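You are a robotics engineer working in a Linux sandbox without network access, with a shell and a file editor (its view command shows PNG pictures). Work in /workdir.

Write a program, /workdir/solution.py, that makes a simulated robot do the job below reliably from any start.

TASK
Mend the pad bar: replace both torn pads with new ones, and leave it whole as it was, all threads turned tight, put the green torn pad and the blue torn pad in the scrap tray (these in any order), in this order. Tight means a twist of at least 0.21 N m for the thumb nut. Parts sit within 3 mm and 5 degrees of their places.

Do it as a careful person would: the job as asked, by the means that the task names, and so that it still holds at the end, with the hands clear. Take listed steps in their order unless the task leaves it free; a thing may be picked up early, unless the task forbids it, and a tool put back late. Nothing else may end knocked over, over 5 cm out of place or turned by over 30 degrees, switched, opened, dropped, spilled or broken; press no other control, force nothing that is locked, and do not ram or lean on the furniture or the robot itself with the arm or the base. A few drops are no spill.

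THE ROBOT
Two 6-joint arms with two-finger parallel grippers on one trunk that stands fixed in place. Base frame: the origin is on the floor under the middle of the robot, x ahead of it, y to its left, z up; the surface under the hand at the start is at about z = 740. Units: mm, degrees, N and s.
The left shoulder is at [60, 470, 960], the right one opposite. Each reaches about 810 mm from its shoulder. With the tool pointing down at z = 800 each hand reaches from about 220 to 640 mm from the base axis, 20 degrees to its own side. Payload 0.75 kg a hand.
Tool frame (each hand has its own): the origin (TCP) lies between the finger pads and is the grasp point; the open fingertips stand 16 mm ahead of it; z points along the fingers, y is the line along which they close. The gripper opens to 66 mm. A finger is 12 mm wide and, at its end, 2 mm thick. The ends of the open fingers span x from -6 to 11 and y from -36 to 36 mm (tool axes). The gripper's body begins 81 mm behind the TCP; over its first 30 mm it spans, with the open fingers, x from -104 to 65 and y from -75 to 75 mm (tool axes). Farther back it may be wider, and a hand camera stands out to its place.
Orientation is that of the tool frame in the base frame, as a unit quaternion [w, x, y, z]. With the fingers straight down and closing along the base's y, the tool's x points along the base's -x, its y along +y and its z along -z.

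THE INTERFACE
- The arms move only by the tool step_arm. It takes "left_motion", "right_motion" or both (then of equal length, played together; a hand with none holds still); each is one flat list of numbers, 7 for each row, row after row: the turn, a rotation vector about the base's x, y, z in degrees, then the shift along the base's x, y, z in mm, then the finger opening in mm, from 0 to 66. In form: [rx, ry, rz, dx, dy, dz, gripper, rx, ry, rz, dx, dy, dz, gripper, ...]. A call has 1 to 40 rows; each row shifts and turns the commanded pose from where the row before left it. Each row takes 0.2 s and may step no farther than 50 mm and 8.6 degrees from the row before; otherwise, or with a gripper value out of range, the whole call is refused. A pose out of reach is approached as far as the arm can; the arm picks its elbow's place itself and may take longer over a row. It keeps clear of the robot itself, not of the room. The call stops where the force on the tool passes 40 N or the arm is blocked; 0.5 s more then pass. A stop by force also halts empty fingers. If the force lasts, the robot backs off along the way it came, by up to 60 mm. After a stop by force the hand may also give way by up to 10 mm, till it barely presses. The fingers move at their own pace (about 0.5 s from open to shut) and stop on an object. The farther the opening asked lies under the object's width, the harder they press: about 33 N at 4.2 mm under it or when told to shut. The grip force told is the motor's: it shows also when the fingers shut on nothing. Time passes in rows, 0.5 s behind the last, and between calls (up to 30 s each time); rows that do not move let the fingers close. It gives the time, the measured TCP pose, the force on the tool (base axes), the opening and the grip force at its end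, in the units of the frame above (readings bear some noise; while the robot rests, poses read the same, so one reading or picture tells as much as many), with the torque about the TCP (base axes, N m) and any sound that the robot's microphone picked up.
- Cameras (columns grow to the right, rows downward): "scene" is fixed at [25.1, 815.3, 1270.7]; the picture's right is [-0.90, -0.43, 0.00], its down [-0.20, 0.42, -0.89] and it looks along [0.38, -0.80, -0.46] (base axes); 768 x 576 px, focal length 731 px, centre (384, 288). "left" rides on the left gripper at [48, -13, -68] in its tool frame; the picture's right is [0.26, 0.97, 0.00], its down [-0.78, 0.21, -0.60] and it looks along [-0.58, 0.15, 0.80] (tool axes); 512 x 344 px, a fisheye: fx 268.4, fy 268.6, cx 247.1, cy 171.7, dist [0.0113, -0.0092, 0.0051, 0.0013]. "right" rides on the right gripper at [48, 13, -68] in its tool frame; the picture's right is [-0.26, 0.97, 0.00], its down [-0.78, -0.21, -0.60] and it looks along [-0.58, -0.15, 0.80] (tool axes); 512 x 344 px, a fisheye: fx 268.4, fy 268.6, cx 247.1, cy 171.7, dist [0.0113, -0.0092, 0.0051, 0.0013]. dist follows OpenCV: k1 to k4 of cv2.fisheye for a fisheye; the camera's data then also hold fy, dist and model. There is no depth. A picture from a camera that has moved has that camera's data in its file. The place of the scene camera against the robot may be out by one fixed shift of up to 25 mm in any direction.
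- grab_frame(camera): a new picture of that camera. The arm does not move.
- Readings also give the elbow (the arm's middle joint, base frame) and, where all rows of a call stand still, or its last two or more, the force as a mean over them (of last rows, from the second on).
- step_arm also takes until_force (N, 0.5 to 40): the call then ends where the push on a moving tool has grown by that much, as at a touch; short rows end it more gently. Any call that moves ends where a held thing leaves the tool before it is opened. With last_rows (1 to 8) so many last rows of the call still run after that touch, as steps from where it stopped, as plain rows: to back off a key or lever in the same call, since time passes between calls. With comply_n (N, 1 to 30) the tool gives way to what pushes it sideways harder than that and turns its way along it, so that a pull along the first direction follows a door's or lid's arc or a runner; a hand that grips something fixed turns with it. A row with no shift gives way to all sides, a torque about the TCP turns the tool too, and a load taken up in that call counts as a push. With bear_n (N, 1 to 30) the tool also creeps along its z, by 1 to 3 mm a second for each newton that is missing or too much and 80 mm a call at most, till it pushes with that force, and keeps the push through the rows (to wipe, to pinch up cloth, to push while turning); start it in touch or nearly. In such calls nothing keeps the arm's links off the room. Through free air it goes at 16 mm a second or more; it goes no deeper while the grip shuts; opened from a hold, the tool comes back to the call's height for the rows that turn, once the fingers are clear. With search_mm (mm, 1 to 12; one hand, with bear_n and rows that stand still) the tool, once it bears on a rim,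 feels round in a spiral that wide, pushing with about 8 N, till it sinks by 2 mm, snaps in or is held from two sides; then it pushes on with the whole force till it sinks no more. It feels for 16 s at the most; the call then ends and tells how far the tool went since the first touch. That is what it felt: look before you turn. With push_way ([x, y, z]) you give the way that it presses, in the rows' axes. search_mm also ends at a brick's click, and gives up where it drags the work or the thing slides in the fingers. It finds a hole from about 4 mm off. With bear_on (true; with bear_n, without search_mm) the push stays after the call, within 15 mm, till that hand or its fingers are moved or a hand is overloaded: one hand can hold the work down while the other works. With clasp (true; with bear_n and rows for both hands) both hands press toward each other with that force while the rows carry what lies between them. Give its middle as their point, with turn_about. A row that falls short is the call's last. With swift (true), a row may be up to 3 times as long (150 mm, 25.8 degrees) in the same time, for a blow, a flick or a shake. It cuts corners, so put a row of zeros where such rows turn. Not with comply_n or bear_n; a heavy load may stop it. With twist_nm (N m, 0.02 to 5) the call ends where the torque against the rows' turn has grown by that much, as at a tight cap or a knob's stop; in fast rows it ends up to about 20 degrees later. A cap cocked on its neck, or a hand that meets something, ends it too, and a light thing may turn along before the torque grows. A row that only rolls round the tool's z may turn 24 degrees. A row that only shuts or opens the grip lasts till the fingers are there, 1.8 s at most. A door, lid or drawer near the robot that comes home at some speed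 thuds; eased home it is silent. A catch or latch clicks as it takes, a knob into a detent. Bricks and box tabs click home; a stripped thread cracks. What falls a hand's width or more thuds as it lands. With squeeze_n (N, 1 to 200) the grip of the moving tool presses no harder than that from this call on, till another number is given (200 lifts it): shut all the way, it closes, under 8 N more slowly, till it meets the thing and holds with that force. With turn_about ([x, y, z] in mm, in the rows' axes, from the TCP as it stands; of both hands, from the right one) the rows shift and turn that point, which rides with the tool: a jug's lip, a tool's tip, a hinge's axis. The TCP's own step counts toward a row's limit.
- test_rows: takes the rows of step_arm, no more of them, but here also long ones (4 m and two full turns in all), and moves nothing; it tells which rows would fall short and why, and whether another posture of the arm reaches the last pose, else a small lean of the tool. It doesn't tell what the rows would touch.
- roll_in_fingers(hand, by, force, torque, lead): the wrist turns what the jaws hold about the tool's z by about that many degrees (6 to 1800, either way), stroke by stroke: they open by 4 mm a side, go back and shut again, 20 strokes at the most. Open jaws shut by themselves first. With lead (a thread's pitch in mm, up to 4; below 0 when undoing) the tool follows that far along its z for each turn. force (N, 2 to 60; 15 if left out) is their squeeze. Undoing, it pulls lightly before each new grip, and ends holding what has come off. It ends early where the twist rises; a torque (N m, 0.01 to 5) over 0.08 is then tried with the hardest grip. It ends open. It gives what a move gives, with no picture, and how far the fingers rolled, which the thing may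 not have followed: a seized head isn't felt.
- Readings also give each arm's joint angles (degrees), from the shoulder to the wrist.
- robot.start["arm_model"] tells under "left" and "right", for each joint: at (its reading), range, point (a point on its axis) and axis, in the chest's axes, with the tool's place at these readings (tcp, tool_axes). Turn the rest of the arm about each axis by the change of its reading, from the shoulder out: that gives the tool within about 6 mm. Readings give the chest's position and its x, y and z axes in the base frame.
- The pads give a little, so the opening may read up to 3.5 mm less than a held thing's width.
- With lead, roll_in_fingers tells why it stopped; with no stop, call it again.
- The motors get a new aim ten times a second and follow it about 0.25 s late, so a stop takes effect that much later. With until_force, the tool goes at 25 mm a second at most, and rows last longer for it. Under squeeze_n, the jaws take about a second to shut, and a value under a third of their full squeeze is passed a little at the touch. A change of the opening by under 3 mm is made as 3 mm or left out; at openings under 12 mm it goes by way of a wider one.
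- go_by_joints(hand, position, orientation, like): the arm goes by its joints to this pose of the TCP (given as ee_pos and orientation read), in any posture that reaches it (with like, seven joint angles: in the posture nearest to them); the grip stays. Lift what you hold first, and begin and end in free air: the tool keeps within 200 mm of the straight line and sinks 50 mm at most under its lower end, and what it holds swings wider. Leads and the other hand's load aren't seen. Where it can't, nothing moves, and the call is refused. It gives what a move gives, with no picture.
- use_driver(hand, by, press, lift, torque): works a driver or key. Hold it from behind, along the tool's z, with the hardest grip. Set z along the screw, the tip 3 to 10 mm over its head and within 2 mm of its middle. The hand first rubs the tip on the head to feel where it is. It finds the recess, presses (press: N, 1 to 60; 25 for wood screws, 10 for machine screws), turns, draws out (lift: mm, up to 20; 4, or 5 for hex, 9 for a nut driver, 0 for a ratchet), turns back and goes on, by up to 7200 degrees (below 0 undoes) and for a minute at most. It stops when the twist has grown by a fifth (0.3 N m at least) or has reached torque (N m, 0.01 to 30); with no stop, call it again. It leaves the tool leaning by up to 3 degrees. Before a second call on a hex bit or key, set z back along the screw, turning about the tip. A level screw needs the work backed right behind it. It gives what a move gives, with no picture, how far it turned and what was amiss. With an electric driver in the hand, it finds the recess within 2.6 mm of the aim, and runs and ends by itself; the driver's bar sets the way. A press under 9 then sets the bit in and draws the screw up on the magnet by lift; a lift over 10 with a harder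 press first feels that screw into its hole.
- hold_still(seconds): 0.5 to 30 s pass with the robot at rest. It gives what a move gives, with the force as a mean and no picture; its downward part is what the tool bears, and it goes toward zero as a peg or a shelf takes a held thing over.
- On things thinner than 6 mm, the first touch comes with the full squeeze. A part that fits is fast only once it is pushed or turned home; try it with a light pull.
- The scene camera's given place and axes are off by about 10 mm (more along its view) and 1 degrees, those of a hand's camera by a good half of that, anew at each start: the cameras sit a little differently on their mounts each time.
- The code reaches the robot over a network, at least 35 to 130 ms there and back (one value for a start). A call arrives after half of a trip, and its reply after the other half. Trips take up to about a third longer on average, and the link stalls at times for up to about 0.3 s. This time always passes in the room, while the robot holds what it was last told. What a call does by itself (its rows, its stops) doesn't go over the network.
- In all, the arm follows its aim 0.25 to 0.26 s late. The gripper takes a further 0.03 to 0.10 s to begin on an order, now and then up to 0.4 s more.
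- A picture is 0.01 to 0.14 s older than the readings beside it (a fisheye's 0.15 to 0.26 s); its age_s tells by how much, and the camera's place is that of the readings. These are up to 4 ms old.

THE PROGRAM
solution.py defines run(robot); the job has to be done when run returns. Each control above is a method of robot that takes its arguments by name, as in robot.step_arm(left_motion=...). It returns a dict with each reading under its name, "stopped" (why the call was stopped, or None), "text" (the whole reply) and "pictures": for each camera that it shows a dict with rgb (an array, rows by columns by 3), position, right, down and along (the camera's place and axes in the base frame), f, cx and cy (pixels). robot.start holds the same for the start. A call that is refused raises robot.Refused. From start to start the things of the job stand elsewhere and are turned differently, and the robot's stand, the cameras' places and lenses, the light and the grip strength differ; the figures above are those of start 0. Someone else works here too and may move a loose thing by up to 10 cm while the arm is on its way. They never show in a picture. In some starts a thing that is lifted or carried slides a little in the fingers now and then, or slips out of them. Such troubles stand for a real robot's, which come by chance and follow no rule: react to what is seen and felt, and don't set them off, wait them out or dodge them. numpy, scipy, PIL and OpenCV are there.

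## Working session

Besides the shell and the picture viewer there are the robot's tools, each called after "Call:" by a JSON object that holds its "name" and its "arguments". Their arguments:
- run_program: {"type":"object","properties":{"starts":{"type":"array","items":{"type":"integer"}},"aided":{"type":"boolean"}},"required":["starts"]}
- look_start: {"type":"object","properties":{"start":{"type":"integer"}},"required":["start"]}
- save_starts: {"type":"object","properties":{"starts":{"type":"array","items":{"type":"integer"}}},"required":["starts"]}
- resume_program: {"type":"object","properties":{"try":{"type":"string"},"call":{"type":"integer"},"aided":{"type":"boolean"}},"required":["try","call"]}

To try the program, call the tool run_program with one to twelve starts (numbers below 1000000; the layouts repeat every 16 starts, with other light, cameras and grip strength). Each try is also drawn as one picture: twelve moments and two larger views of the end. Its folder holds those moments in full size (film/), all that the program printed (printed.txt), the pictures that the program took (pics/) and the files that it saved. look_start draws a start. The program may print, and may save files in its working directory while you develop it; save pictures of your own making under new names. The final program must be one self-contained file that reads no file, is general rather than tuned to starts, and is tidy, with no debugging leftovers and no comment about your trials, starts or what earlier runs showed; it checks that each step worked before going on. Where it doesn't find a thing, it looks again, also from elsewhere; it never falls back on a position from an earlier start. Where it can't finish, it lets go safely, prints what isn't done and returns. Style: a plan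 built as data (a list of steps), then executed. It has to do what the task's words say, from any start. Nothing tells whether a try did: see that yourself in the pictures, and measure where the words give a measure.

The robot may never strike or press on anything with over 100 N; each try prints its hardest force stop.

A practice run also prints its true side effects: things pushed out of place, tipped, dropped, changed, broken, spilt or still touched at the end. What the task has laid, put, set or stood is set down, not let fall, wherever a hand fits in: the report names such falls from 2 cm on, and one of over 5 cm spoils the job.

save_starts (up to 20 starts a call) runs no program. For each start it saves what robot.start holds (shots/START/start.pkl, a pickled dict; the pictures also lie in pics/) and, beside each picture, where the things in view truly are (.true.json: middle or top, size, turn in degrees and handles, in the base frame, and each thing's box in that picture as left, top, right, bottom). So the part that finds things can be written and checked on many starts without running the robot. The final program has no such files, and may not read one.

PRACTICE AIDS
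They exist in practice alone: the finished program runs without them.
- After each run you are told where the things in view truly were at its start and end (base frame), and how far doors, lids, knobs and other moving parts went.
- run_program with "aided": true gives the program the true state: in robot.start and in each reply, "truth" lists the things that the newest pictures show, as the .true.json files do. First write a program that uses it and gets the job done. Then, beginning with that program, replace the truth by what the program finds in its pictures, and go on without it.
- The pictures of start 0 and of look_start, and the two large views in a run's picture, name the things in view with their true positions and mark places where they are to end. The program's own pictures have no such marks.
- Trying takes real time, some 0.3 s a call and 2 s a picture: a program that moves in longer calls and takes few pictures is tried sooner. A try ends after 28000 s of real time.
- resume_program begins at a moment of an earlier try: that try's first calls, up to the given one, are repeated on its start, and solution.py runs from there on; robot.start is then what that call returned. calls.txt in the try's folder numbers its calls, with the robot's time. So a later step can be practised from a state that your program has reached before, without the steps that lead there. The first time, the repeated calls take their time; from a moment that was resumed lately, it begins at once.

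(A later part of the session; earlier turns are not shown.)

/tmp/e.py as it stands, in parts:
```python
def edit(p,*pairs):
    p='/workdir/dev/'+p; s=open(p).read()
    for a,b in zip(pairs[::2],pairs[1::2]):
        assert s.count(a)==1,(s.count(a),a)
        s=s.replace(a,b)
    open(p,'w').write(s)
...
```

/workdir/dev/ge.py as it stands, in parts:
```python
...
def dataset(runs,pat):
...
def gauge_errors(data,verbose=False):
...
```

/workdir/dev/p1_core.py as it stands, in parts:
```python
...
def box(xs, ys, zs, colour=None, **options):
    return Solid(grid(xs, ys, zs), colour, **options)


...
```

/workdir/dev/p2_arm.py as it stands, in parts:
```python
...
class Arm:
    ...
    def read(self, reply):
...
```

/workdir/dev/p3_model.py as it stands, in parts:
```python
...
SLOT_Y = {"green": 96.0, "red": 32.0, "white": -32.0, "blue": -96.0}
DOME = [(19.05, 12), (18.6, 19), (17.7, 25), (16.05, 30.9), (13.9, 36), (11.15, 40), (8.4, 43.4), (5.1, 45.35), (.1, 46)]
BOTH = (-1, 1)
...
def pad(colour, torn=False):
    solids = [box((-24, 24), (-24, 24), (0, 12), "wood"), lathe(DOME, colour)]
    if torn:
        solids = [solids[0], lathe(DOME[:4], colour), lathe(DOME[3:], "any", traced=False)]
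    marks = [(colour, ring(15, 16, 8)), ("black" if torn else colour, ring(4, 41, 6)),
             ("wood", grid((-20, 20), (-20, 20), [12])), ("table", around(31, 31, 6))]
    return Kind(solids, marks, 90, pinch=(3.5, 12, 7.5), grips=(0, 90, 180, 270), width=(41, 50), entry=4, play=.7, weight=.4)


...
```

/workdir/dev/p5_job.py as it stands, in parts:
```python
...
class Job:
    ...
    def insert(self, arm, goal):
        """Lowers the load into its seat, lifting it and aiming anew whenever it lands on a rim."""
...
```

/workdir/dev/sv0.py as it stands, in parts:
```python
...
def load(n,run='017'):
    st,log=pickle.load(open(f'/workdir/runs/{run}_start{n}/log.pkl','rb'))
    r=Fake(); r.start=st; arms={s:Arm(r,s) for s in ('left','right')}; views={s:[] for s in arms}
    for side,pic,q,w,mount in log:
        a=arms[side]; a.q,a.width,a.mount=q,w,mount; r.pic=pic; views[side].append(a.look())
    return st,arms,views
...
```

```bash
cd /workdir; cat dev/devlib.py dev/devrun.py dev/mk.sh dev/e.py dev/sh.py dev/ge.py dev/gv.py dev/rep.py; cat /tmp/t.py; ls runs | tail -30; du -sh runs; df -h /workdir | tail -1
```

```text
import pickle, time
np.set_printoptions(precision=2, suppress=True, linewidth=200)
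def draw(view, bodies, others=(), k=2):
    im = cv2.resize(np.ascontiguousarray(view.rgb[..., ::-1]), None, fx=k, fy=k, interpolation=cv2.INTER_CUBIC)
    if bodies:
        for u in view.pixel(visible_edges(view, list(bodies), list(others), 3)[0]):
            cv2.circle(im, tuple(np.rint((u + .5) * k - .5).astype(int)), 1, (255, 0, 255), -1)
    return im
class Spy:
    def __init__(s, robot, n=0): s.r = robot; s.n = n; s.start = robot.start; s.Refused = robot.Refused; s.last = None; s.truth = robot.start.get('truth'); s.t = robot.start.get('t', 0)
    def __getattr__(s, name):
        def call(**k):
            s.n += 1; r = getattr(s.r, name)(**k); s.last = r
            if name == 'grab_frame': s.truth = r.get('truth'); s.picture = r['pictures'][k['camera']]
            else: s.t = r.get('t', s.t)
            return r
        return call
def brief(r,side='left'):
    return ' | '.join(l for l in r['text'].split('\n') if not l.startswith(('right_' if side=='left' else 'left_','chest')) and 'elbow' not in l and 'orient' not in l and 'joint' not in l)
def true_bar(robot):
    bar=np.array([t for t in robot.start['truth'] if t['name']=='clamp plate'][0]['centre']); B=shift(bar[0],bar[1],740)
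    things=all_things()
    return B,[b for t in things.values() if t.seat is not None and not t.name.startswith('new') for b in t.bodies(B@t.seat)]
import glob
def world(job,run):
    for f in sorted(glob.glob(run+'/shot*.pkl')):
        for t in pickle.load(open(f,'rb'))['truth'] or []:
            if t['name']=='clamp plate': return shift(*t['centre'][:2],740)@inv(job.bench.bar.T)
TN={'plate':'clamp plate','spacer':'steel spacer','nut':'thumb nut'}
def true_of(thing,T,truth):
    name=TN.get(thing.name.split()[-1],'torn pad' if 'torn' in thing.name else 'silicone pad')
    c=apply(T,Z*thing.kind.height/2); ts=[t for t in truth or [] if t['name']==name and 'centre' in t]
    if not ts: return None
    t=min(ts,key=lambda t:norm(t['centre']-c)); return c-t['centre'],t
import os, json, traceback
def state_of(job,n,step):
    arms=[{**{k:v for k,v in a.__dict__.items() if k not in('robot','load')},'load':a.load and a.load.name} for a in job.arms]
    things={k:{x:y for x,y in t.__dict__.items() if x not in('kind','seat')} for k,t in job.things.items()}
    return dict(arms=arms,things=things,floor=job.bench.floor,out=[a.side for a in job.out],n=n,step=step)
def restore(robot,st):
    job=Job.__new__(Job); job.arms=[]
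    for d in st['arms']:
        a=Arm.__new__(Arm); a.__dict__.update(d); a.robot=robot; job.arms.append(a)
        if a.lag.ndim==2: a.lag=a.lag[:,0]+(a.lag[:,1]-SAG)*np.array([0,-8,-4.7,0,0,0])
    job.bench=Bench(job.arms); job.things=job.bench.things; job.bench.floor=st['floor']
    for k,d in st['things'].items(): job.things[k].__dict__.update(d)
    for a in job.arms: a.load=a.load and job.things[a.load]
    job.out=[a for a in job.arms if a.side in st['out']]
    return job
def run(robot):
    cfg=json.load(open('/workdir/dev/cfg.json'))
    robot=Spy(robot); logf=open('log.txt','w'); shots=[]
    def log(*a):
        print('%4d %5.0f'%(robot.n,robot.t),*[('%.2f'%x if isinstance(x,float) else x) for x in a],file=logf,flush=True)
    Arm.note=Job.note=lambda s,*a: log(*a)
    Bench.note=lambda s,w,t,score,fit: log('   ',w,t.name,'%.2f'%score,*((fit.found,'%.2f'%fit.share,fit.x) if fit else ()))
    loc=Arm.localise
    def localise(arm,view,*a):
        r=loc(arm,view,*a); log('    localise',arm.side,r); return r
    Arm.localise=localise
    look=Arm.look
    def look2(arm):
        v=look(arm); k=len(shots); shots.append(robot.n)
        pickle.dump(dict(pic=robot.picture,truth=robot.truth,side=arm.side,state=state_of(job,robot.n,i)),open(f'shot{robot.n:04d}.pkl','wb')); return v
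    Arm.look=look2
    if cfg.get('resume') and robot.start.get('t',0)>0:
        import glob
        sts=[pickle.load(open(f,'rb')) for g in cfg['resume'].split() for f in glob.glob('/workdir/runs/'+g+'.pkl')]; sts=[s.get('state',s) for s in sts]
        st=min(sts,key=lambda s:sum(abs(a['q']-np.array(robot.start[a['side']+'_joint angles'])[JOINTS]).sum() for a in s['arms'])); job=restore(robot,st); robot.n=st['n']; first=st['step']
    else: job=Job(robot); first=0
    t0=time.time(); i=first
    if cfg.get('exec'): exec(open(cfg['exec']).read(),{**globals(),**locals()}); return
    for i in range(first,min(cfg.get('last',99),len(PLAN))):
        pickle.dump(state_of(job,robot.n,i),open(f'step{i}.pkl','wb')); log('=====',i,*PLAN[i])
        try:
            if 'perform' in globals():
                if not perform(job,PLAN[i]): print('FAILED',i,PLAN[i],robot.n); break
            else: getattr(job,PLAN[i][0])(*[job.things[n] for n in PLAN[i][1:]])
        except Exception as e:
            log(traceback.format_exc()); print('FAILED',i,PLAN[i],robot.n,repr(e)); break
    else: i+=1; pickle.dump(state_of(job,robot.n,i),open(f'step{i}.pkl','wb'))
    import resource; print('steps',i,'real %.0f s'%(time.time()-t0),'cpu %.0f'%time.process_time(),'MB',resource.getrusage(0).ru_maxrss//1000)
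#!/bin/bash
cd /workdir; cat dev/p1_core.py dev/p2_arm.py dev/p3_model.py dev/p4_bench.py dev/p5_job.py dev/devlib.py dev/devrun.py > solution.py; echo "${1:-{\}}" > dev/cfg.json; python3 -m py_compile solution.py
def edit(p,*pairs):
    p='/workdir/dev/'+p; s=open(p).read()
    for a,b in zip(pairs[::2],pairs[1::2]):
        assert s.count(a)==1,(s.count(a),a)
        s=s.replace(a,b)
    open(p,'w').write(s)
def block(p,a,b,new):
    p='/workdir/dev/'+p; s=open(p).read(); i=s.index(a); j=s.index(b,i) if b else len(s)
    open(p,'w').write(s[:i]+new+s[j:])
exec(open('/workdir/dev/off.py').read()); exec(open('/workdir/dev/devrun.py').read())
import glob
class Fake:
    def grab_frame(s,camera): return {'pictures':{camera:s.pic}}
def shot(path):
    d=pickle.load(open(path,'rb')); r=Fake(); r.pic=d['pic']; job=restore(r,d['state'])
    a=[a for a in job.arms if a.side==d['side']][0]; a.rested=True
    return job,a,a.look(),d['truth']
def world(job,run):
    for f in sorted(glob.glob(run+'/shot*.pkl')):
        for t in pickle.load(open(f,'rb'))['truth'] or []:
            if t['name']=='clamp plate': return shift(*t['centre'][:2],740)@inv(job.bench.bar.T)
TN={"plate":"clamp plate","spacer":"steel spacer","nut":"thumb nut"}
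def true_of(thing,T,truth):
    name=TN.get(thing.name.split()[-1],'torn pad' if 'torn' in thing.name else 'silicone pad')
    c=apply(T,Z*thing.kind.height/2); ts=[t for t in truth if t['name']==name and 'centre' in t]
    if not ts: return None
    t=min(ts,key=lambda t:norm(t['centre']-c)); return c-t['centre'],t
exec(open('/workdir/dev/sh.py').read())
import re,collections
def dataset(runs,pat):
    out=[]
    for d in sorted(sum((glob.glob('/workdir/runs/'+r) for r in runs.split()),[])):
        W=None; seen=collections.Counter()
        for l in open(d+'/log.txt'):
            m=re.match(r' *(\d+) +\d+ '+pat,l)
            if m:
                seen[m[2]]+=1
                if seen[m[2]]>4: continue
                job,a,v,tr=shot(d+'/shot%04d.pkl'%int(m[1]))
                if W is None: W=world(job,d)
                out.append((d[-2:]+':'+m[1],job,a,v,tr,W,job.things[m[2]]))
    return out
def gauge_errors(data,verbose=False):
    E=[]
    for name,job,a,v,tr,W,t in data:
        h,c=a.hold,a.caught; rec=[]; job.bench.note=lambda w,t,s,fit: rec.append(fit)
        ok=job.check_hold(a,v)
        try: T=W@job.bench.flex(v)@v.hand@a.hold
        except Trouble: continue
        r=true_of(t,T,tr); a.hold,a.caught=h,c
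        if r and norm(r[0])<12:
            E.append([*r[0],rec[0].share,ok])
            if verbose: print(name,t.name,a.side,r[0],'share %.2f'%rec[0].share,rec[0].x,'lean %.0f'%(180-tilt(v.hand)))
    E=np.array(E); print(len(E),'mean',E.mean(0),'std',E[:,:3].std(0),'p90',np.percentile(abs(E[:,:3]),90,axis=0),'max',abs(E[:,:3]).max(0),'minshare %.2f'%E[:,3].min())
exec(open('/workdir/dev/sh.py').read())
# gv.py out run:call ... : gauge overlay (brightened)
ims=[]
for arg in sys.argv[2:]:
    run,n=arg.split(':'); fs=sorted(glob.glob(f'/workdir/runs/{run}/shot*.pkl')); f=min(fs,key=lambda f:abs(int(f[-8:-4])-int(n)))
    job,a,v,tr=shot(f); job.bench.note=lambda w,t,s,fit: print('  ',w,fit.found,'%.2f'%fit.share,fit.x); W=world(job,'/workdir/runs/'+run)
    if a.load: job.check_hold(a,v)
    D=job.bench.flex(v); lm,oth=job.bench.landmarks(v); held=v.held()
    if a.load: print(f,true_of(a.load,W@D@v.hand@a.hold,tr))
    v.rgb=(255*(v.rgb/255.)**.55).astype(np.uint8)
    ims.append(draw(v,[(s,inv(D)@T) for s,T in lm]+held,v.fingers()+[(s,inv(D)@T) for s,T in oth[:len(oth)-len(held)]],2))
cv2.imwrite(sys.argv[1],np.vstack(ims))
import sys,glob,re
for d in sorted(glob.glob('/workdir/runs/'+sys.argv[1]+'*')):
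    L=open(d+'/log.txt').read().split('\n'); step=''; out=[]; ins=0
    for l in L:
        if '=====' in l: step=l.split('=====')[1].strip()
        if ' insert ' in l: ins+=1
        if 'TROUBLE' in l or 'Error' in l: out.append(f"  [{l.split()[0]}] {step}: {l.split('TROUBLE')[-1].strip()[:90]}")
    print(d.split('/')[-1],'last:',step,'calls',[l for l in L if l[:5].strip().isdigit()][-1].split()[:2],'inserts',ins); 
    if out: print('\n'.join(out[:int(sys.argv[2]) if len(sys.argv)>2 else 6]))
exec(open('/workdir/dev/ge.py').read())
data=dataset('044* 042*',r'insert (new \w+ pad)')
items=[]
for name,job,a,v,tr,W,t in data:
    job.check_hold(a,v); D=job.bench.flex(v); T=W@D@v.hand@a.hold; r=true_of(t,T,tr)
    if r is None or name[:2] in('68','66'): continue
    Tc=inv(W@D)@shift(*-r[0])@T   # true-centred pose in the view's frame
    items.append([v,Tc,Tc,t.name.split()[1],job.bench.bodies(t)])
zs=np.array([12,19,25,31,36,40,43.4,45.35,46]); rs=np.array([r for r,z in DOME]); w=24.; top=12.; bot=0.; H=46.
def model(c):
    zz=top+(zs-12)*(H-top)/34
    return [box((-w,w),(-w,w),(bot,top),'wood'),lathe(list(zip(rs,zz)),c,sides=48)],zz
NS=12
for it in range(7):
    A=np.eye(NS)*1e-1; b=np.zeros(NS); tot=[]; offs=[]
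    for item in items:
        v,Tc,T,c,others=item; solids,zz=model(c); piv=apply(Tc,Z*23)
        f=fit_bodies([v],placed(solids,T),others,piv,[.4,.4,.4,1.5,1.5,1.5],(8,4,3) if it<2 else (3,)); T=f.D@T
        P,n,inner,outer=visible_edges(v,placed(solids,T),others+v.fingers(),3); u=v.pixel(P)
        off,ok=seek_edges(v,u,n,inner,outer,6 if it<3 else 3); P,n,off,inner,u=P[ok],n[ok],off[ok],inner[ok],u[ok]
        L=apply(inv(T),P); wood=(inner==COLOUR['wood'])[:,None]; rad=L*(1,1,0)/(norm(L[:,:2],axis=1,keepdims=True)+1e-9)
        F=[wood*L*(1,1,0)/w, wood*Z*(1-(L[:,2:]-bot)/(top-bot)), Z*np.where(wood,(L[:,2:]-bot)/(top-bot),1-(L[:,2:]-top)/(H-top)), ~wood*Z*(L[:,2:]-top)/(H-top)]
        F+=[~wood*rad*np.interp(L[:,2],zz,np.eye(9)[k])[:,None] for k in range(8)]
        Js=np.column_stack([((v.pixel(apply(T,L+.01*d))-u)*n).sum(1)*100 for d in F])
        Jp=np.column_stack([((v.pixel(apply(twist(e,piv),P))-u)*n).sum(1)*100 for e in np.eye(6)*.01])
        wt=1/(1+(off/(3 if it<3 else 1.2))**2)**2*.1
        x0=np.r_[apply(T,Z*23)-piv,0,0,0]; Pp=np.diag(1/np.array([.5,.5,.5,3,3,3])**2)
        App=Jp.T*wt@Jp+Pp; Asp=Js.T*wt@Jp; bp=Jp.T*wt@off-Pp@x0
        A+=Js.T*wt@Js-Asp@inv(App)@Asp.T; b+=Js.T*wt@off-Asp@inv(App)@bp
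        item[2]=twist(inv(App)@bp,piv)@T; tot+=list(off); offs.append(x0[:3])
    if 'FIX' in os.environ: A[1,1]+=1e6
    d=np.linalg.solve(A,b); w+=d[0]; bot+=d[1]; top+=d[2]; H+=d[3]; rs[:8]+=d[4:]
    print(it,'med|off| %.2f'%np.median(np.abs(tot)),'pos',np.mean(offs,0),np.std(offs,0),'w %.2f bot %.2f top %.2f H %.2f'%(w,bot,top,H),rs)
print(list(zip(rs.round(2).tolist(),model('red')[1].round(2).tolist())))
036_start49
036_start50
036_start53
036_start54
036_start56
036_start58
036_start61
037_start58
038_start58
039_start58
040_start48
040_start58
041_start48
042_start48
042_start58
043_start58
044_start65
044_start66
044_start67
044_start68
044_start69
044_start70
044_start71
044_start72
044_start73
044_start75
044_start76
044_start79
045_start72
046_start72
3.1G	runs
/dev/vda        252G  4.6G   77G   6% /
```

View /workdir/start0/pics/000_scene.png

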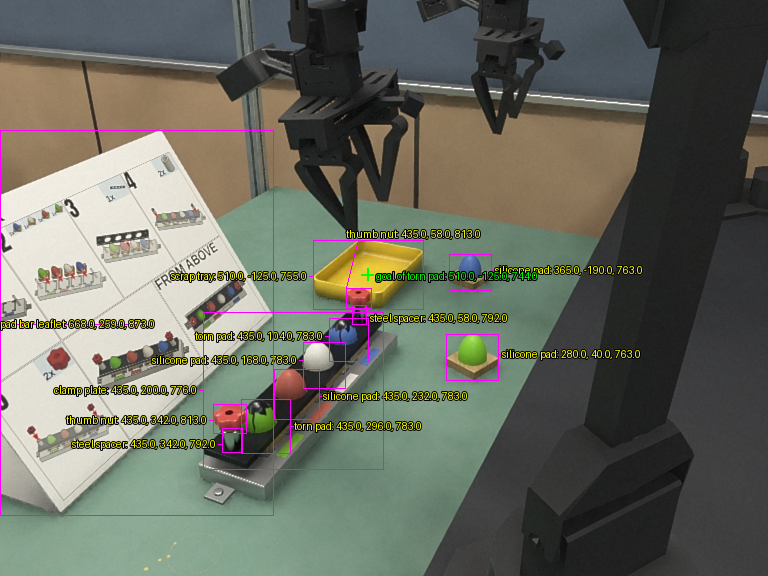

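```bash
cd /workdir; cat dev/off.py; python3 - <<'E'
import pickle,glob
d=pickle.load(open(sorted(glob.glob('runs/044_start72/shot*.pkl'))[8],'rb'))
for t in d['truth']: print(t)
E
time FIX=1 python3 /tmp/t.py
```

```text
import os,sys
for f in ("p1_core","p2_arm","p3_model","p4_bench","p5_job","devlib"): exec(open(f'/workdir/dev/{f}.py').read())
def ortho(view,F,xs,ys,z,k=8,grid=5):
    x=np.arange(xs[1],xs[0],-1/k); y=np.arange(ys[1],ys[0],-1/k)
    P=np.dstack([*np.meshgrid(x,y,indexing='ij'),np.full((len(x),len(y)),z)])
    u=view.pixel(apply(F,P)).astype(np.float32)
    im=cv2.remap(np.ascontiguousarray(view.rgb[...,::-1]),u,None,cv2.INTER_CUBIC)
    im=(255*(im/255.)**.6).astype(np.uint8)
    for gx in range(int(np.ceil(xs[0]/grid))*grid,int(xs[1])+1,grid):
        for gy in range(int(np.ceil(ys[0]/grid))*grid,int(ys[1])+1,grid):
            cv2.circle(im,(int((ys[1]-gy)*k),int((xs[1]-gx)*k)),2 if gx==0 or gy==0 else 1,(0,0,255),-1)
    return im
def fingers(T,w): return [b for s in (1,-1) for b in placed(FINGERS[s],T@shift(y=s*w/2))]
{'name': 'silicone pad', 'centre': [401.0, 183.0, 763.0], 'size': [48.0, 48.0, 46.0], 'yaw': 43.0, 'tilt': 0, 'foot_top_z': [740.0, 786.0]}
{'name': 'silicone pad', 'centre': [535.0, 232.0, 783.0], 'size': [48.0, 48.0, 46.0], 'yaw': -90.0, 'tilt': 0, 'foot_top_z': [760.0, 806.0]}
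{'name': 'silicone pad', 'centre': [535.0, 168.0, 783.0], 'size': [48.0, 48.0, 46.0], 'yaw': -90.0, 'tilt': 0, 'foot_top_z': [760.0, 806.0]}
{'name': 'silicone pad', 'centre': [476.0, -139.0, 763.0], 'size': [48.0, 48.0, 46.0], 'yaw': 162.0, 'tilt': 0, 'foot_top_z': [740.0, 786.0]}
{'name': 'clamp plate', 'centre': [535.0, 200.0, 776.0], 'size': [316.0, 54.0, 8.0], 'yaw': -90.0, 'tilt': 0, 'foot_top_z': [772.0, 780.0]}
{'name': 'steel spacer', 'centre': [535.0, 342.0, 792.0], 'size': [18.0, 17.0, 24.0], 'yaw': -90.0, 'tilt': 0, 'foot_top_z': [780.0, 804.0]}
{'name': 'steel spacer', 'centre': [535.0, 58.0, 792.0], 'size': [18.0, 17.0, 24.0], 'yaw': -90.0, 'tilt': 0, 'foot_top_z': [780.0, 804.0]}
{'name': 'thumb nut', 'centre': [535.0, 342.0, 813.0], 'size': [31.0, 31.0, 19.0], 'yaw': -90.0, 'tilt': 0, 'foot_top_z': [804.0, 823.0]}
{'name': 'thumb nut', 'centre': [535.0, 58.0, 813.0], 'size': [31.0, 31.0, 19.0], 'yaw': -90.0, 'tilt': 0, 'foot_top_z': [804.0, 823.0]}
{'name': 'torn pad', 'centre': [535.0, 296.0, 783.0], 'size': [48.0, 48.0, 46.0], 'yaw': -90.0, 'tilt': 0, 'foot_top_z': [760.0, 806.0]}
{'name': 'torn pad', 'centre': [535.0, 104.0, 783.0], 'size': [48.0, 48.0, 46.0], 'yaw': -90.0, 'tilt': 0, 'foot_top_z': [760.0, 806.0]}
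{'name': 'scrap tray', 'top': [610.0, -125.0, 744.0], 'size': [164.0, 114.0], 'yaw': -90.0}
{'name': 'scrap tray', 'centre': [610.0, -125.0, 755.0], 'size': [170.0, 120.0, 30.0], 'yaw': -90.0, 'tilt': 0, 'foot_top_z': [740.0, 770.0]}
{'name': 'pad bar leaflet', 'centre': [725.0, 254.0, 873.0], 'size': [420.0, 193.0, 265.0], 'yaw': -85.0, 'tilt': 0, 'foot_top_z': [740.0, 1005.0]}
0 med|off| 0.57 pos [ 0.31 -0.09 -0.66] [0.38 0.32 0.41] w 23.50 bot -0.00 top 11.70 H 45.60 [18.58 18.12 17.18 15.46 13.36 10.71  8.11  4.45  0.1 ]
1 med|off| 0.40 pos [ 0.05 -0.18 -0.8 ] [0.49 0.44 0.59] w 23.15 bot -0.00 top 11.61 H 45.51 [18.31 17.94 16.99 15.22 13.19 10.51  7.9   5.36  0.1 ]
2 med|off| 0.33 pos [-0.05  0.1  -0.44] [0.51 0.52 0.68] w 23.04 bot -0.00 top 11.49 H 45.70 [18.24 17.92 16.97 15.16 13.09 10.35  7.63  4.7   0.1 ]
3 med|off| 0.28 pos [-0.08  0.21 -0.28] [0.52 0.56 0.71] w 23.01 bot -0.00 top 11.15 H 45.41 [18.22 17.96 17.03 15.18 13.14 10.35  7.61  4.45  0.1 ]
4 med|off| 0.29 pos [-0.07  0.14 -0.13] [0.51 0.52 0.65] w 22.98 bot -0.00 top 10.99 H 45.26 [18.18 17.98 17.07 15.2  13.19 10.39  7.65  4.45  0.1 ]
5 med|off| 0.28 pos [-0.06  0.1  -0.09] [0.51 0.5  0.63] w 22.94 bot -0.00 top 10.90 H 45.21 [18.15 17.98 17.1  15.2  13.22 10.4   7.64  4.37  0.1 ]
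6 med|off| 0.28 pos [-0.07  0.09 -0.07] [0.51 0.49 0.63] w 22.92 bot -0.00 top 10.84 H 45.16 [18.13 17.99 17.11 15.21 13.23 10.41  7.65  4.37  0.1 ]
[(18.13, 10.84), (17.99, 17.91), (17.11, 23.97), (15.21, 30.02), (13.23, 35.07), (10.41, 39.11), (7.65, 42.54), (4.37, 44.51), (0.1, 45.16)]
real	0m28.981s
user	0m48.037s
sys	0m0.638s
```

```bash
cd /workdir; cat > /tmp/t2.py <<'E'
exec(open('/workdir/dev/ge.py').read())
for pat in (r'insert (plate)',r'insert (\w+ nut)',r'insert (\w+ spacer)',r'insert (new \w+ pad)'):
    print(pat); gauge_errors(dataset('044* 042*',pat))
E
time python3 /tmp/t2.py; grep -h " hold .*pad" runs/044_start65/log.txt runs/044_start69/log.txt| head -40; python3 dev/gv.py /tmp/g.png 044_start72:520 044_start65:$(grep -m1 'insert new green' runs/044_start65/log.txt | awk '{print $1}')
```

```text
insert (plate)
28 mean [0.11 0.19 0.03 0.8  1.  ] std [0.47 1.12 0.61] p90 [0.8  1.65 1.01] max [1.08 2.99 1.19] minshare 0.73
insert (\w+ nut)
27 mean [-0.53  0.28  0.09  0.68  1.  ] std [0.88 1.16 0.91] p90 [1.38 1.81 1.72] max [2.57 2.95 1.96] minshare 0.60
insert (\w+ spacer)
54 mean [-0.48  0.4  -0.25  0.56  0.8 ] std [1.04 1.04 1.63] p90 [1.91 1.89 2.57] max [3.04 2.83 3.66] minshare 0.20
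insert (new \w+ pad)
59 mean [ 0.24 -1.16 -2.74  0.78  1.  ] std [0.61 1.32 0.72] p90 [0.99 2.99 3.89] max [2.07 3.66 5.29] minshare 0.41
 275   470 hold torn green pad [-1.35  0.43  3.88  1.07  1.33  0.48]
 278   474 hold torn green pad [-0.1   0.16  0.35 -0.39  0.21 -0.23]
 299   507 hold torn blue pad [-0.48  0.59  4.66  0.46  1.53  0.36]
 302   512 hold torn blue pad [ 0.05 -0.15 -0.33  0.36 -0.41  0.11]
 321   540 hold new blue pad [-0.86  0.26  3.4   0.88  1.27  0.18]
 324   546 hold new blue pad [ 0.21  0.15 -0.56 -0.39  0.38  0.03]
 328   551 hold new blue pad [ 0.73  0.34 -0.28 -0.67  2.13  0.64]
 331   554 hold new blue pad [ 0.3   0.44 -0.48 -0.97  0.91  0.13]
 338   564 hold new blue pad [ 0.57  0.4  -0.39 -0.9   1.68  0.39]
 341   566 hold new blue pad [ 0.28  0.32 -0.52 -0.79  0.57  0.06]
 348   577 hold new blue pad [ 0.02  0.09 -0.64 -0.26 -0.37 -2.07]
 365   600 hold new green pad [0.79 0.17 3.8  1.3  1.36 0.49]
 368   607 hold new green pad [ 0.09  0.1   0.25  0.    0.01 -0.13]
 373   614 hold new green pad [-0.19  0.33  0.34 -0.56 -0.48 -0.65]
 376   617 hold new green pad [ 0.09  0.09  0.37  0.22  0.14 -0.1 ]
 383   627 hold new green pad [-0.6   0.47  0.05 -1.14 -1.06 -0.67]
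 386   630 hold new green pad [ 0.07 -0.03  0.18  0.51  0.4   0.03]
 391   636 hold new green pad [-0.61  0.61 -0.26 -1.68 -0.79 -0.83]
 394   639 hold new green pad [ 0.13  0.13  0.01 -0.02  0.77 -0.14]
 398   644 hold new green pad [-0.73  0.56 -0.27 -1.64 -0.96 -1.16]
 401   646 hold new green pad [ 0.15  0.12  0.04  0.03  1.09 -0.27]
 405   651 hold new green pad [-0.69  0.56 -0.22 -1.35 -0.64 -1.01]
 408   654 hold new green pad [ 0.15  0.26 -0.27 -0.46  1.21 -0.21]
 412   658 hold new green pad [-0.59  0.6  -0.35 -1.55 -0.26 -0.75]
 415   661 hold new green pad [ 0.01  0.07 -0.16  0.02  0.87 -0.22]
 419   666 hold new green pad [-0.63  0.57 -0.24 -1.41 -0.3  -0.93]
 438   690 hold new green pad [-0.5   0.88 -0.49  0.89  2.42  0.37]
 441   693 hold new green pad [-0.55  0.68 -0.44  1.48  2.35  0.61]
 446   700 hold new green pad [-0.53  0.53 -0.59  1.57  2.5  -2.44]
1067  1443 hold torn green pad [-1.48  0.53  3.49  0.61  1.39 -0.09]
1070  1447 hold torn green pad [-0.21 -0.05  0.48  0.14  0.13  0.19]
1090  1478 hold torn green pad [-0.95 -0.55  2.72 -0.36 -1.64  0.04]
1093  1482 hold torn green pad [-0.44 -0.49  3.67 -0.52  1.22 -0.34]
1115  1520 hold torn blue pad [-1.    0.38  5.29  1.33  1.25  0.44]
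1118  1528 hold torn blue pad [-0.18  0.08  0.24 -0.01 -0.26 -0.06]
1138  1560 hold torn blue pad [-0.5  -0.6   4.08  0.54  1.01 -0.63]
1141  1566 hold torn blue pad [ 0.03  0.14  0.1  -1.24  0.37  0.25]
 274   462 hold torn green pad [-1.59  0.5   2.71  0.8   0.66  0.27]
 277   467 hold torn green pad [-1.57  0.44  2.67  1.07  0.65  0.37]
 298   501 hold torn blue pad [-0.8  -0.18  1.83 -1.98  0.21 -0.45]
   refit 147 0.84 [ 0.23 -0.39 -1.68  1.42 -0.11  0.06]
   flex 109 0.79 [ 0.78 -0.83  0.51  0.11  0.02  0.09]
/workdir/runs/044_start72/shot0518.pkl (array([-0.81, -2.13, -4.66]), {'name': 'silicone pad', 'centre': [536.0, 106.0, 806.0], 'size': [48.0, 48.0, 46.0], 'yaw': 90.0, 'tilt': 1, 'foot_top_z': [782.0, 830.0]})
   refit 90 0.78 [ 0.31 -0.22 -0.24 -0.48 -0.31  0.79]
   flex 152 0.85 [ 1.3   0.29 -0.06 -0.03  0.78 -0.09]
/workdir/runs/044_start65/shot0373.pkl (array([ 0.54, -3.62, -3.17]), {'name': 'silicone pad', 'centre': [485.0, 299.0, 788.0], 'size': [48.0, 48.0, 46.0], 'yaw': 1.0, 'tilt': 2, 'foot_top_z': [764.0, 812.0]})
real	1m1.155s
user	1m20.388s
sys	0m0.667s
```

View /tmp/g.png

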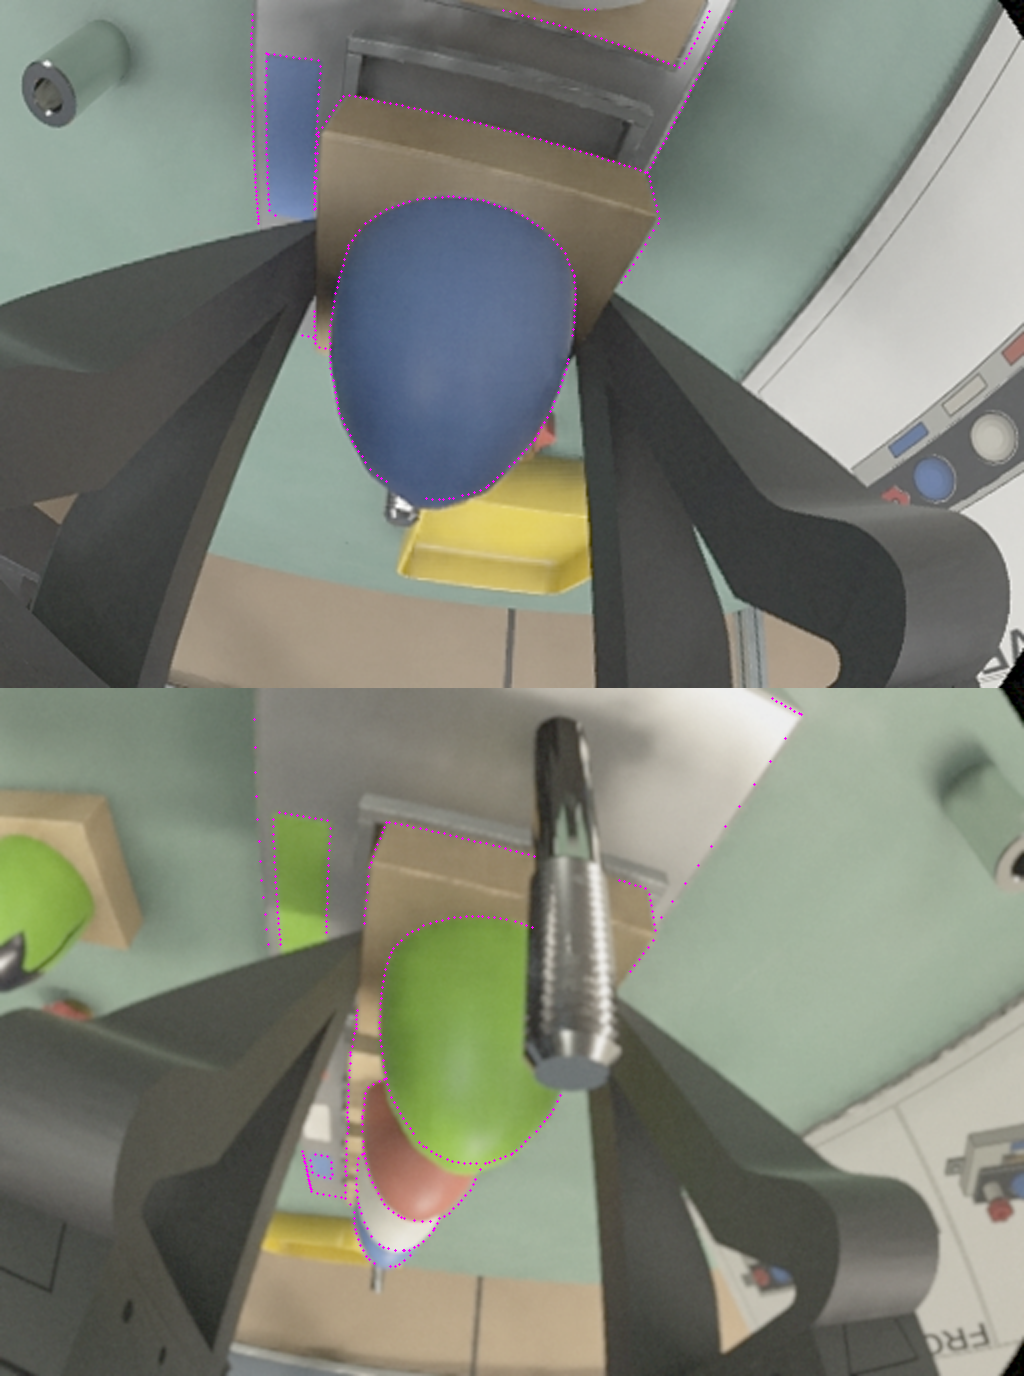

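```bash
cd /workdir; python3 - <<'E'
import sys; sys.path.insert(0,'dev')
from e import *
edit('p3_model.py',"DOME = [(19.05, 12), (18.6, 19), (17.7, 25), (16.05, 30.9), (13.9, 36), (11.15, 40), (8.4, 43.4), (5.1, 45.35), (.1, 46)]",
"DOME = [(18.15, 11), (18, 18.1), (17.1, 24.2), (15.2, 30.2), (13.2, 35.3), (10.4, 39.3), (7.65, 42.7), (4.4, 44.7), (.1, 45.4)]",
'box((-24, 24), (-24, 24), (0, 12), "wood")','box((-23, 23), (-23, 23), (0, 11), "wood")')
E
cat > /tmp/t2.py <<'E'
exec(open('/workdir/dev/ge.py').read())
for pat in (r'insert (plate)',r'insert (\w+ nut)',r'insert (new \w+ pad)'):
    print(pat); gauge_errors(dataset('044* 042*',pat),pat.endswith('pad)'))
E
time python3 /tmp/t2.py
```

```text
insert (plate)
28 mean [-0.19 -0.08 -2.14  0.8   1.  ] std [0.41 1.17 1.1 ] p90 [0.84 1.55 3.62] max [1.11 3.27 4.1 ] minshare 0.71
insert (\w+ nut)
27 mean [-0.51  0.11 -0.41  0.68  1.  ] std [0.81 1.08 1.  ] p90 [1.33 1.56 1.64] max [2.4  2.57 2.8 ] minshare 0.60
insert (new \w+ pad)
48:350 new blue pad left [-0.99  2.61 -1.62] share 0.84 [ 0.17  1.25 -0.03  0.5   0.08  0.13] lean 9
48:375 new green pad left [-0.18 -1.17 -0.64] share 0.77 [ 0.   -0.42  1.48  1.71 -0.5  -0.05] lean 6
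48:404 new green pad left [-0.39  0.39  0.12] share 0.77 [ 0.13  1.05  2.19  0.12 -0.26  0.69] lean 2
58:487 new blue pad left [0.8  0.32 0.8 ] share 0.78 [ 0.03 -0.09  3.08  0.1   1.3   0.54] lean 26
58:537 new blue pad left [0.5  0.28 1.46] share 0.66 [ 0.2  -0.56  3.56 -0.06  0.98 -0.83] lean 19
58:591 new green pad left [-0.27 -0.04 -0.75] share 0.93 [ 0.04  1.88  1.75  3.03  0.21 -0.42] lean 10
58:598 new green pad left [-0.1  -0.01 -0.6 ] share 0.87 [ 0.08  1.66  1.82  2.13  0.12 -0.32] lean 10
58:608 new green pad left [ 0.1   0.12 -1.15] share 0.90 [-0.48  1.57  2.56 -0.72 -0.1   1.55] lean 10
58:634 new green pad left [-0.43  0.2  -0.45] share 0.83 [0.06 1.47 2.22 1.35 0.19 0.25] lean 2
65:328 new blue pad left [ 0.13  1.5  -0.58] share 0.87 [-0.4   2.4   3.19  2.5  -0.25 -0.42] lean 2
65:338 new blue pad left [ 0.09  1.13 -0.33] share 0.92 [-0.42  2.27  3.21  1.76 -0.19 -0.19] lean 2
65:348 new blue pad left [ 0.06  1.73 -0.02] share 0.86 [-0.34  1.95  3.77 -0.49 -0.84  1.02] lean 2
65:373 new green pad left [ 0.55 -1.28 -0.56] share 0.83 [-0.35  2.68  2.88 -0.41 -1.36  0.99] lean 22
65:383 new green pad left [ 0.26 -1.02 -0.57] share 0.83 [-0.37  2.7   3.02 -0.21 -1.53  0.98] lean 22
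65:391 new green pad left [ 0.14 -1.09 -1.08] share 0.81 [-0.3   2.66  3.04  0.53 -1.4   0.93] lean 22
65:398 new green pad left [ 0.43 -0.98 -0.83] share 0.84 [-0.36  2.63  3.02  0.61 -1.2   1.06] lean 23
67:489 new blue pad left [ 0.37  1.77 -0.16] share 0.95 [0.07 1.6  0.41 2.24 0.31 0.14] lean 2
67:498 new blue pad left [ 0.62  1.31 -0.02] share 0.93 [0.08 1.6  0.47 2.12 0.22 0.14] lean 1
67:508 new blue pad left [0.63 1.83 0.63] share 0.96 [ 0.13  1.25  1.05 -0.87 -0.44  0.76] lean 2
67:536 new green pad left [-0.47 -0.75 -0.3 ] share 0.66 [-0.58  0.75  3.19  0.52  0.21  0.23] lean 22
67:562 new green pad left [ 0.24 -0.33 -0.81] share 0.90 [ 0.17  1.05  2.13  1.64 -0.26 -0.2 ] lean 2
68:367 new blue pad right [ 0.17  0.05 -1.71] share 0.50 [-0.03 -1.55 -0.28 -1.75  0.21  0.61] lean 15
68:377 new blue pad right [-0.33  0.27 -1.49] share 0.43 [-0.39 -0.47  2.38  5.42 -0.06 -1.05] lean 18
68:406 new green pad left [ 0.4   1.04 -0.79] share 0.95 [ 0.04  1.29  0.28  1.99 -0.37 -0.29] lean 9
68:413 new green pad left [ 0.35  0.8  -0.8 ] share 0.93 [ 0.04  1.27  0.3   1.99 -0.41 -0.31] lean 9
68:420 new green pad left [-0.42  0.31 -1.09] share 0.94 [-0.    1.39  0.19  2.53 -0.11 -0.42] lean 10
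68:428 new green pad left [-0.7   0.75 -0.74] share 0.93 [ 0.05  1.37  0.28  2.49 -0.39 -0.45] lean 9
69:333 new blue pad right [-1.63  0.48 -1.12] share 0.67 [-0.1   1.45  1.12  2.98 -0.34 -0.07] lean 11
69:360 new green pad left [-0.14 -0.68 -1.  ] share 0.80 [ 0.02  2.24  0.83  1.42 -0.35  0.18] lean 2
69:368 new green pad left [-0.1  -0.03 -1.06] share 0.93 [ 0.01  2.36  0.69  2.37 -0.17  0.08] lean 2
69:378 new green pad left [ 0.49 -0.89 -1.14] share 0.84 [ 0.01  2.21  0.77  1.59 -0.53  0.46] lean 2
69:385 new green pad left [ 0.4  -0.26 -1.29] share 0.91 [-0.01  2.32  0.49  2.68 -0.16  0.13] lean 2
70:331 new blue pad left [-0.54 -0.04  0.24] share 0.91 [-0.6   1.5   2.82  3.35  0.19  0.25] lean 1
70:340 new blue pad left [-0.1   0.53  1.21] share 0.90 [-0.49  1.66  3.03  4.33 -0.32  0.18] lean 2
70:350 new blue pad left [-0.5   1.49  0.87] share 0.94 [-0.73  1.82  2.77  1.43 -0.14  0.27] lean 4
70:379 new blue pad left [-0.61  1.59  0.59] share 0.93 [-0.02  0.94  2.81  2.49 -0.38  0.24] lean 1
70:441 new green pad left [ 0.   -0.93 -1.25] share 0.78 [ 0.03 -0.55  2.26  1.74  0.71  0.17] lean 9
71:328 new blue pad left [-0.17  2.35 -0.25] share 0.85 [ 0.14  0.98  1.31  1.35 -0.73 -0.06] lean 2
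71:338 new blue pad left [-0.17  1.62 -0.02] share 0.84 [ 0.08  0.98  1.38  2.41 -0.64 -0.08] lean 2
71:345 new blue pad left [ 1.45  1.73 -0.09] share 0.83 [ 0.08  1.07  1.29  2.77 -0.64 -0.21] lean 3
71:355 new blue pad left [0.48 1.85 0.38] share 0.86 [ 0.06  0.78  1.48  1.32 -0.69  0.28] lean 3
71:419 new green pad left [ 0.73 -0.18 -0.21] share 0.78 [ 0.06 -0.62  2.03 -0.4  -0.15  0.35] lean 2
72:495 new blue pad left [ 0.03  1.09 -1.97] share 0.86 [ 0.28  1.94  0.93  1.94 -0.16 -0.53] lean 16
72:505 new blue pad left [-0.25  0.57 -1.9 ] share 0.89 [ 0.28  2.    0.92  2.16 -0.13 -0.46] lean 16
72:515 new blue pad left [ 0.29  0.32 -1.86] share 0.84 [ 0.28  1.98  0.94  2.14 -0.15 -0.56] lean 15
72:525 new blue pad left [-0.51  0.98 -1.86] share 0.86 [ 0.29  2.03  0.94  2.32 -0.19 -0.58] lean 16
72:551 new green pad left [ 0.09 -1.38 -0.87] share 0.81 [ 0.06  1.37  3.81 -2.46 -0.14  0.48] lean 2
73:365 new blue pad right [-0.27  0.8  -1.61] share 0.47 [-0.66 -0.71  3.11  5.09 -0.75 -0.65] lean 13
73:413 new green pad left [-0.22 -0.   -0.61] share 0.84 [ 0.21  1.43  1.3   1.22 -0.43 -0.34] lean 1
75:330 new blue pad right [-0.27 -0.93 -1.23] share 0.72 [ 0.72  1.08  2.5   0.62 -1.51 -0.27] lean 11
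75:361 new blue pad left [ 0.89  0.87 -1.29] share 0.89 [ 0.02  1.67  2.    2.58 -0.21  0.21] lean 10
75:369 new blue pad left [ 0.38  1.46 -1.32] share 0.88 [ 0.    1.67  2.03  2.61 -0.23  0.21] lean 10
75:376 new blue pad left [-1.33  1.75 -0.89] share 0.82 [ 0.02  1.56  2.05  2.34 -0.28  0.01] lean 10
75:420 new green pad left [ 0.06  0.5  -1.05] share 0.92 [ 0.08  1.77  0.62  0.47 -0.83  0.14] lean 2
76:345 new blue pad left [0.25 1.21 0.21] share 0.82 [-0.03  1.88  1.05  1.75  0.31 -0.22] lean 2
76:352 new blue pad left [0.31 2.11 0.64] share 0.78 [ 0.04  1.67  1.44  0.13 -0.28  0.44] lean 2
76:377 new green pad left [ 0.23  0.33 -0.37] share 0.75 [ 0.12  0.95  2.93  4.61 -0.14 -0.28] lean 2
79:332 new blue pad left [-0.08  2.05 -0.14] share 0.71 [ 0.01  1.49  1.26  1.01 -0.28  0.65] lean 2
79:385 new green pad left [-0.14 -0.08 -0.9 ] share 0.83 [ 0.03  0.49  1.42  1.59 -0.04 -0.13] lean 2
59 mean [ 0.01  0.51 -0.6   0.83  1.  ] std [0.52 1.01 0.79] p90 [0.74 1.78 1.62] max [1.63 2.61 1.97] minshare 0.43
real	0m47.737s
user	1m0.102s
sys	0m0.535s
```

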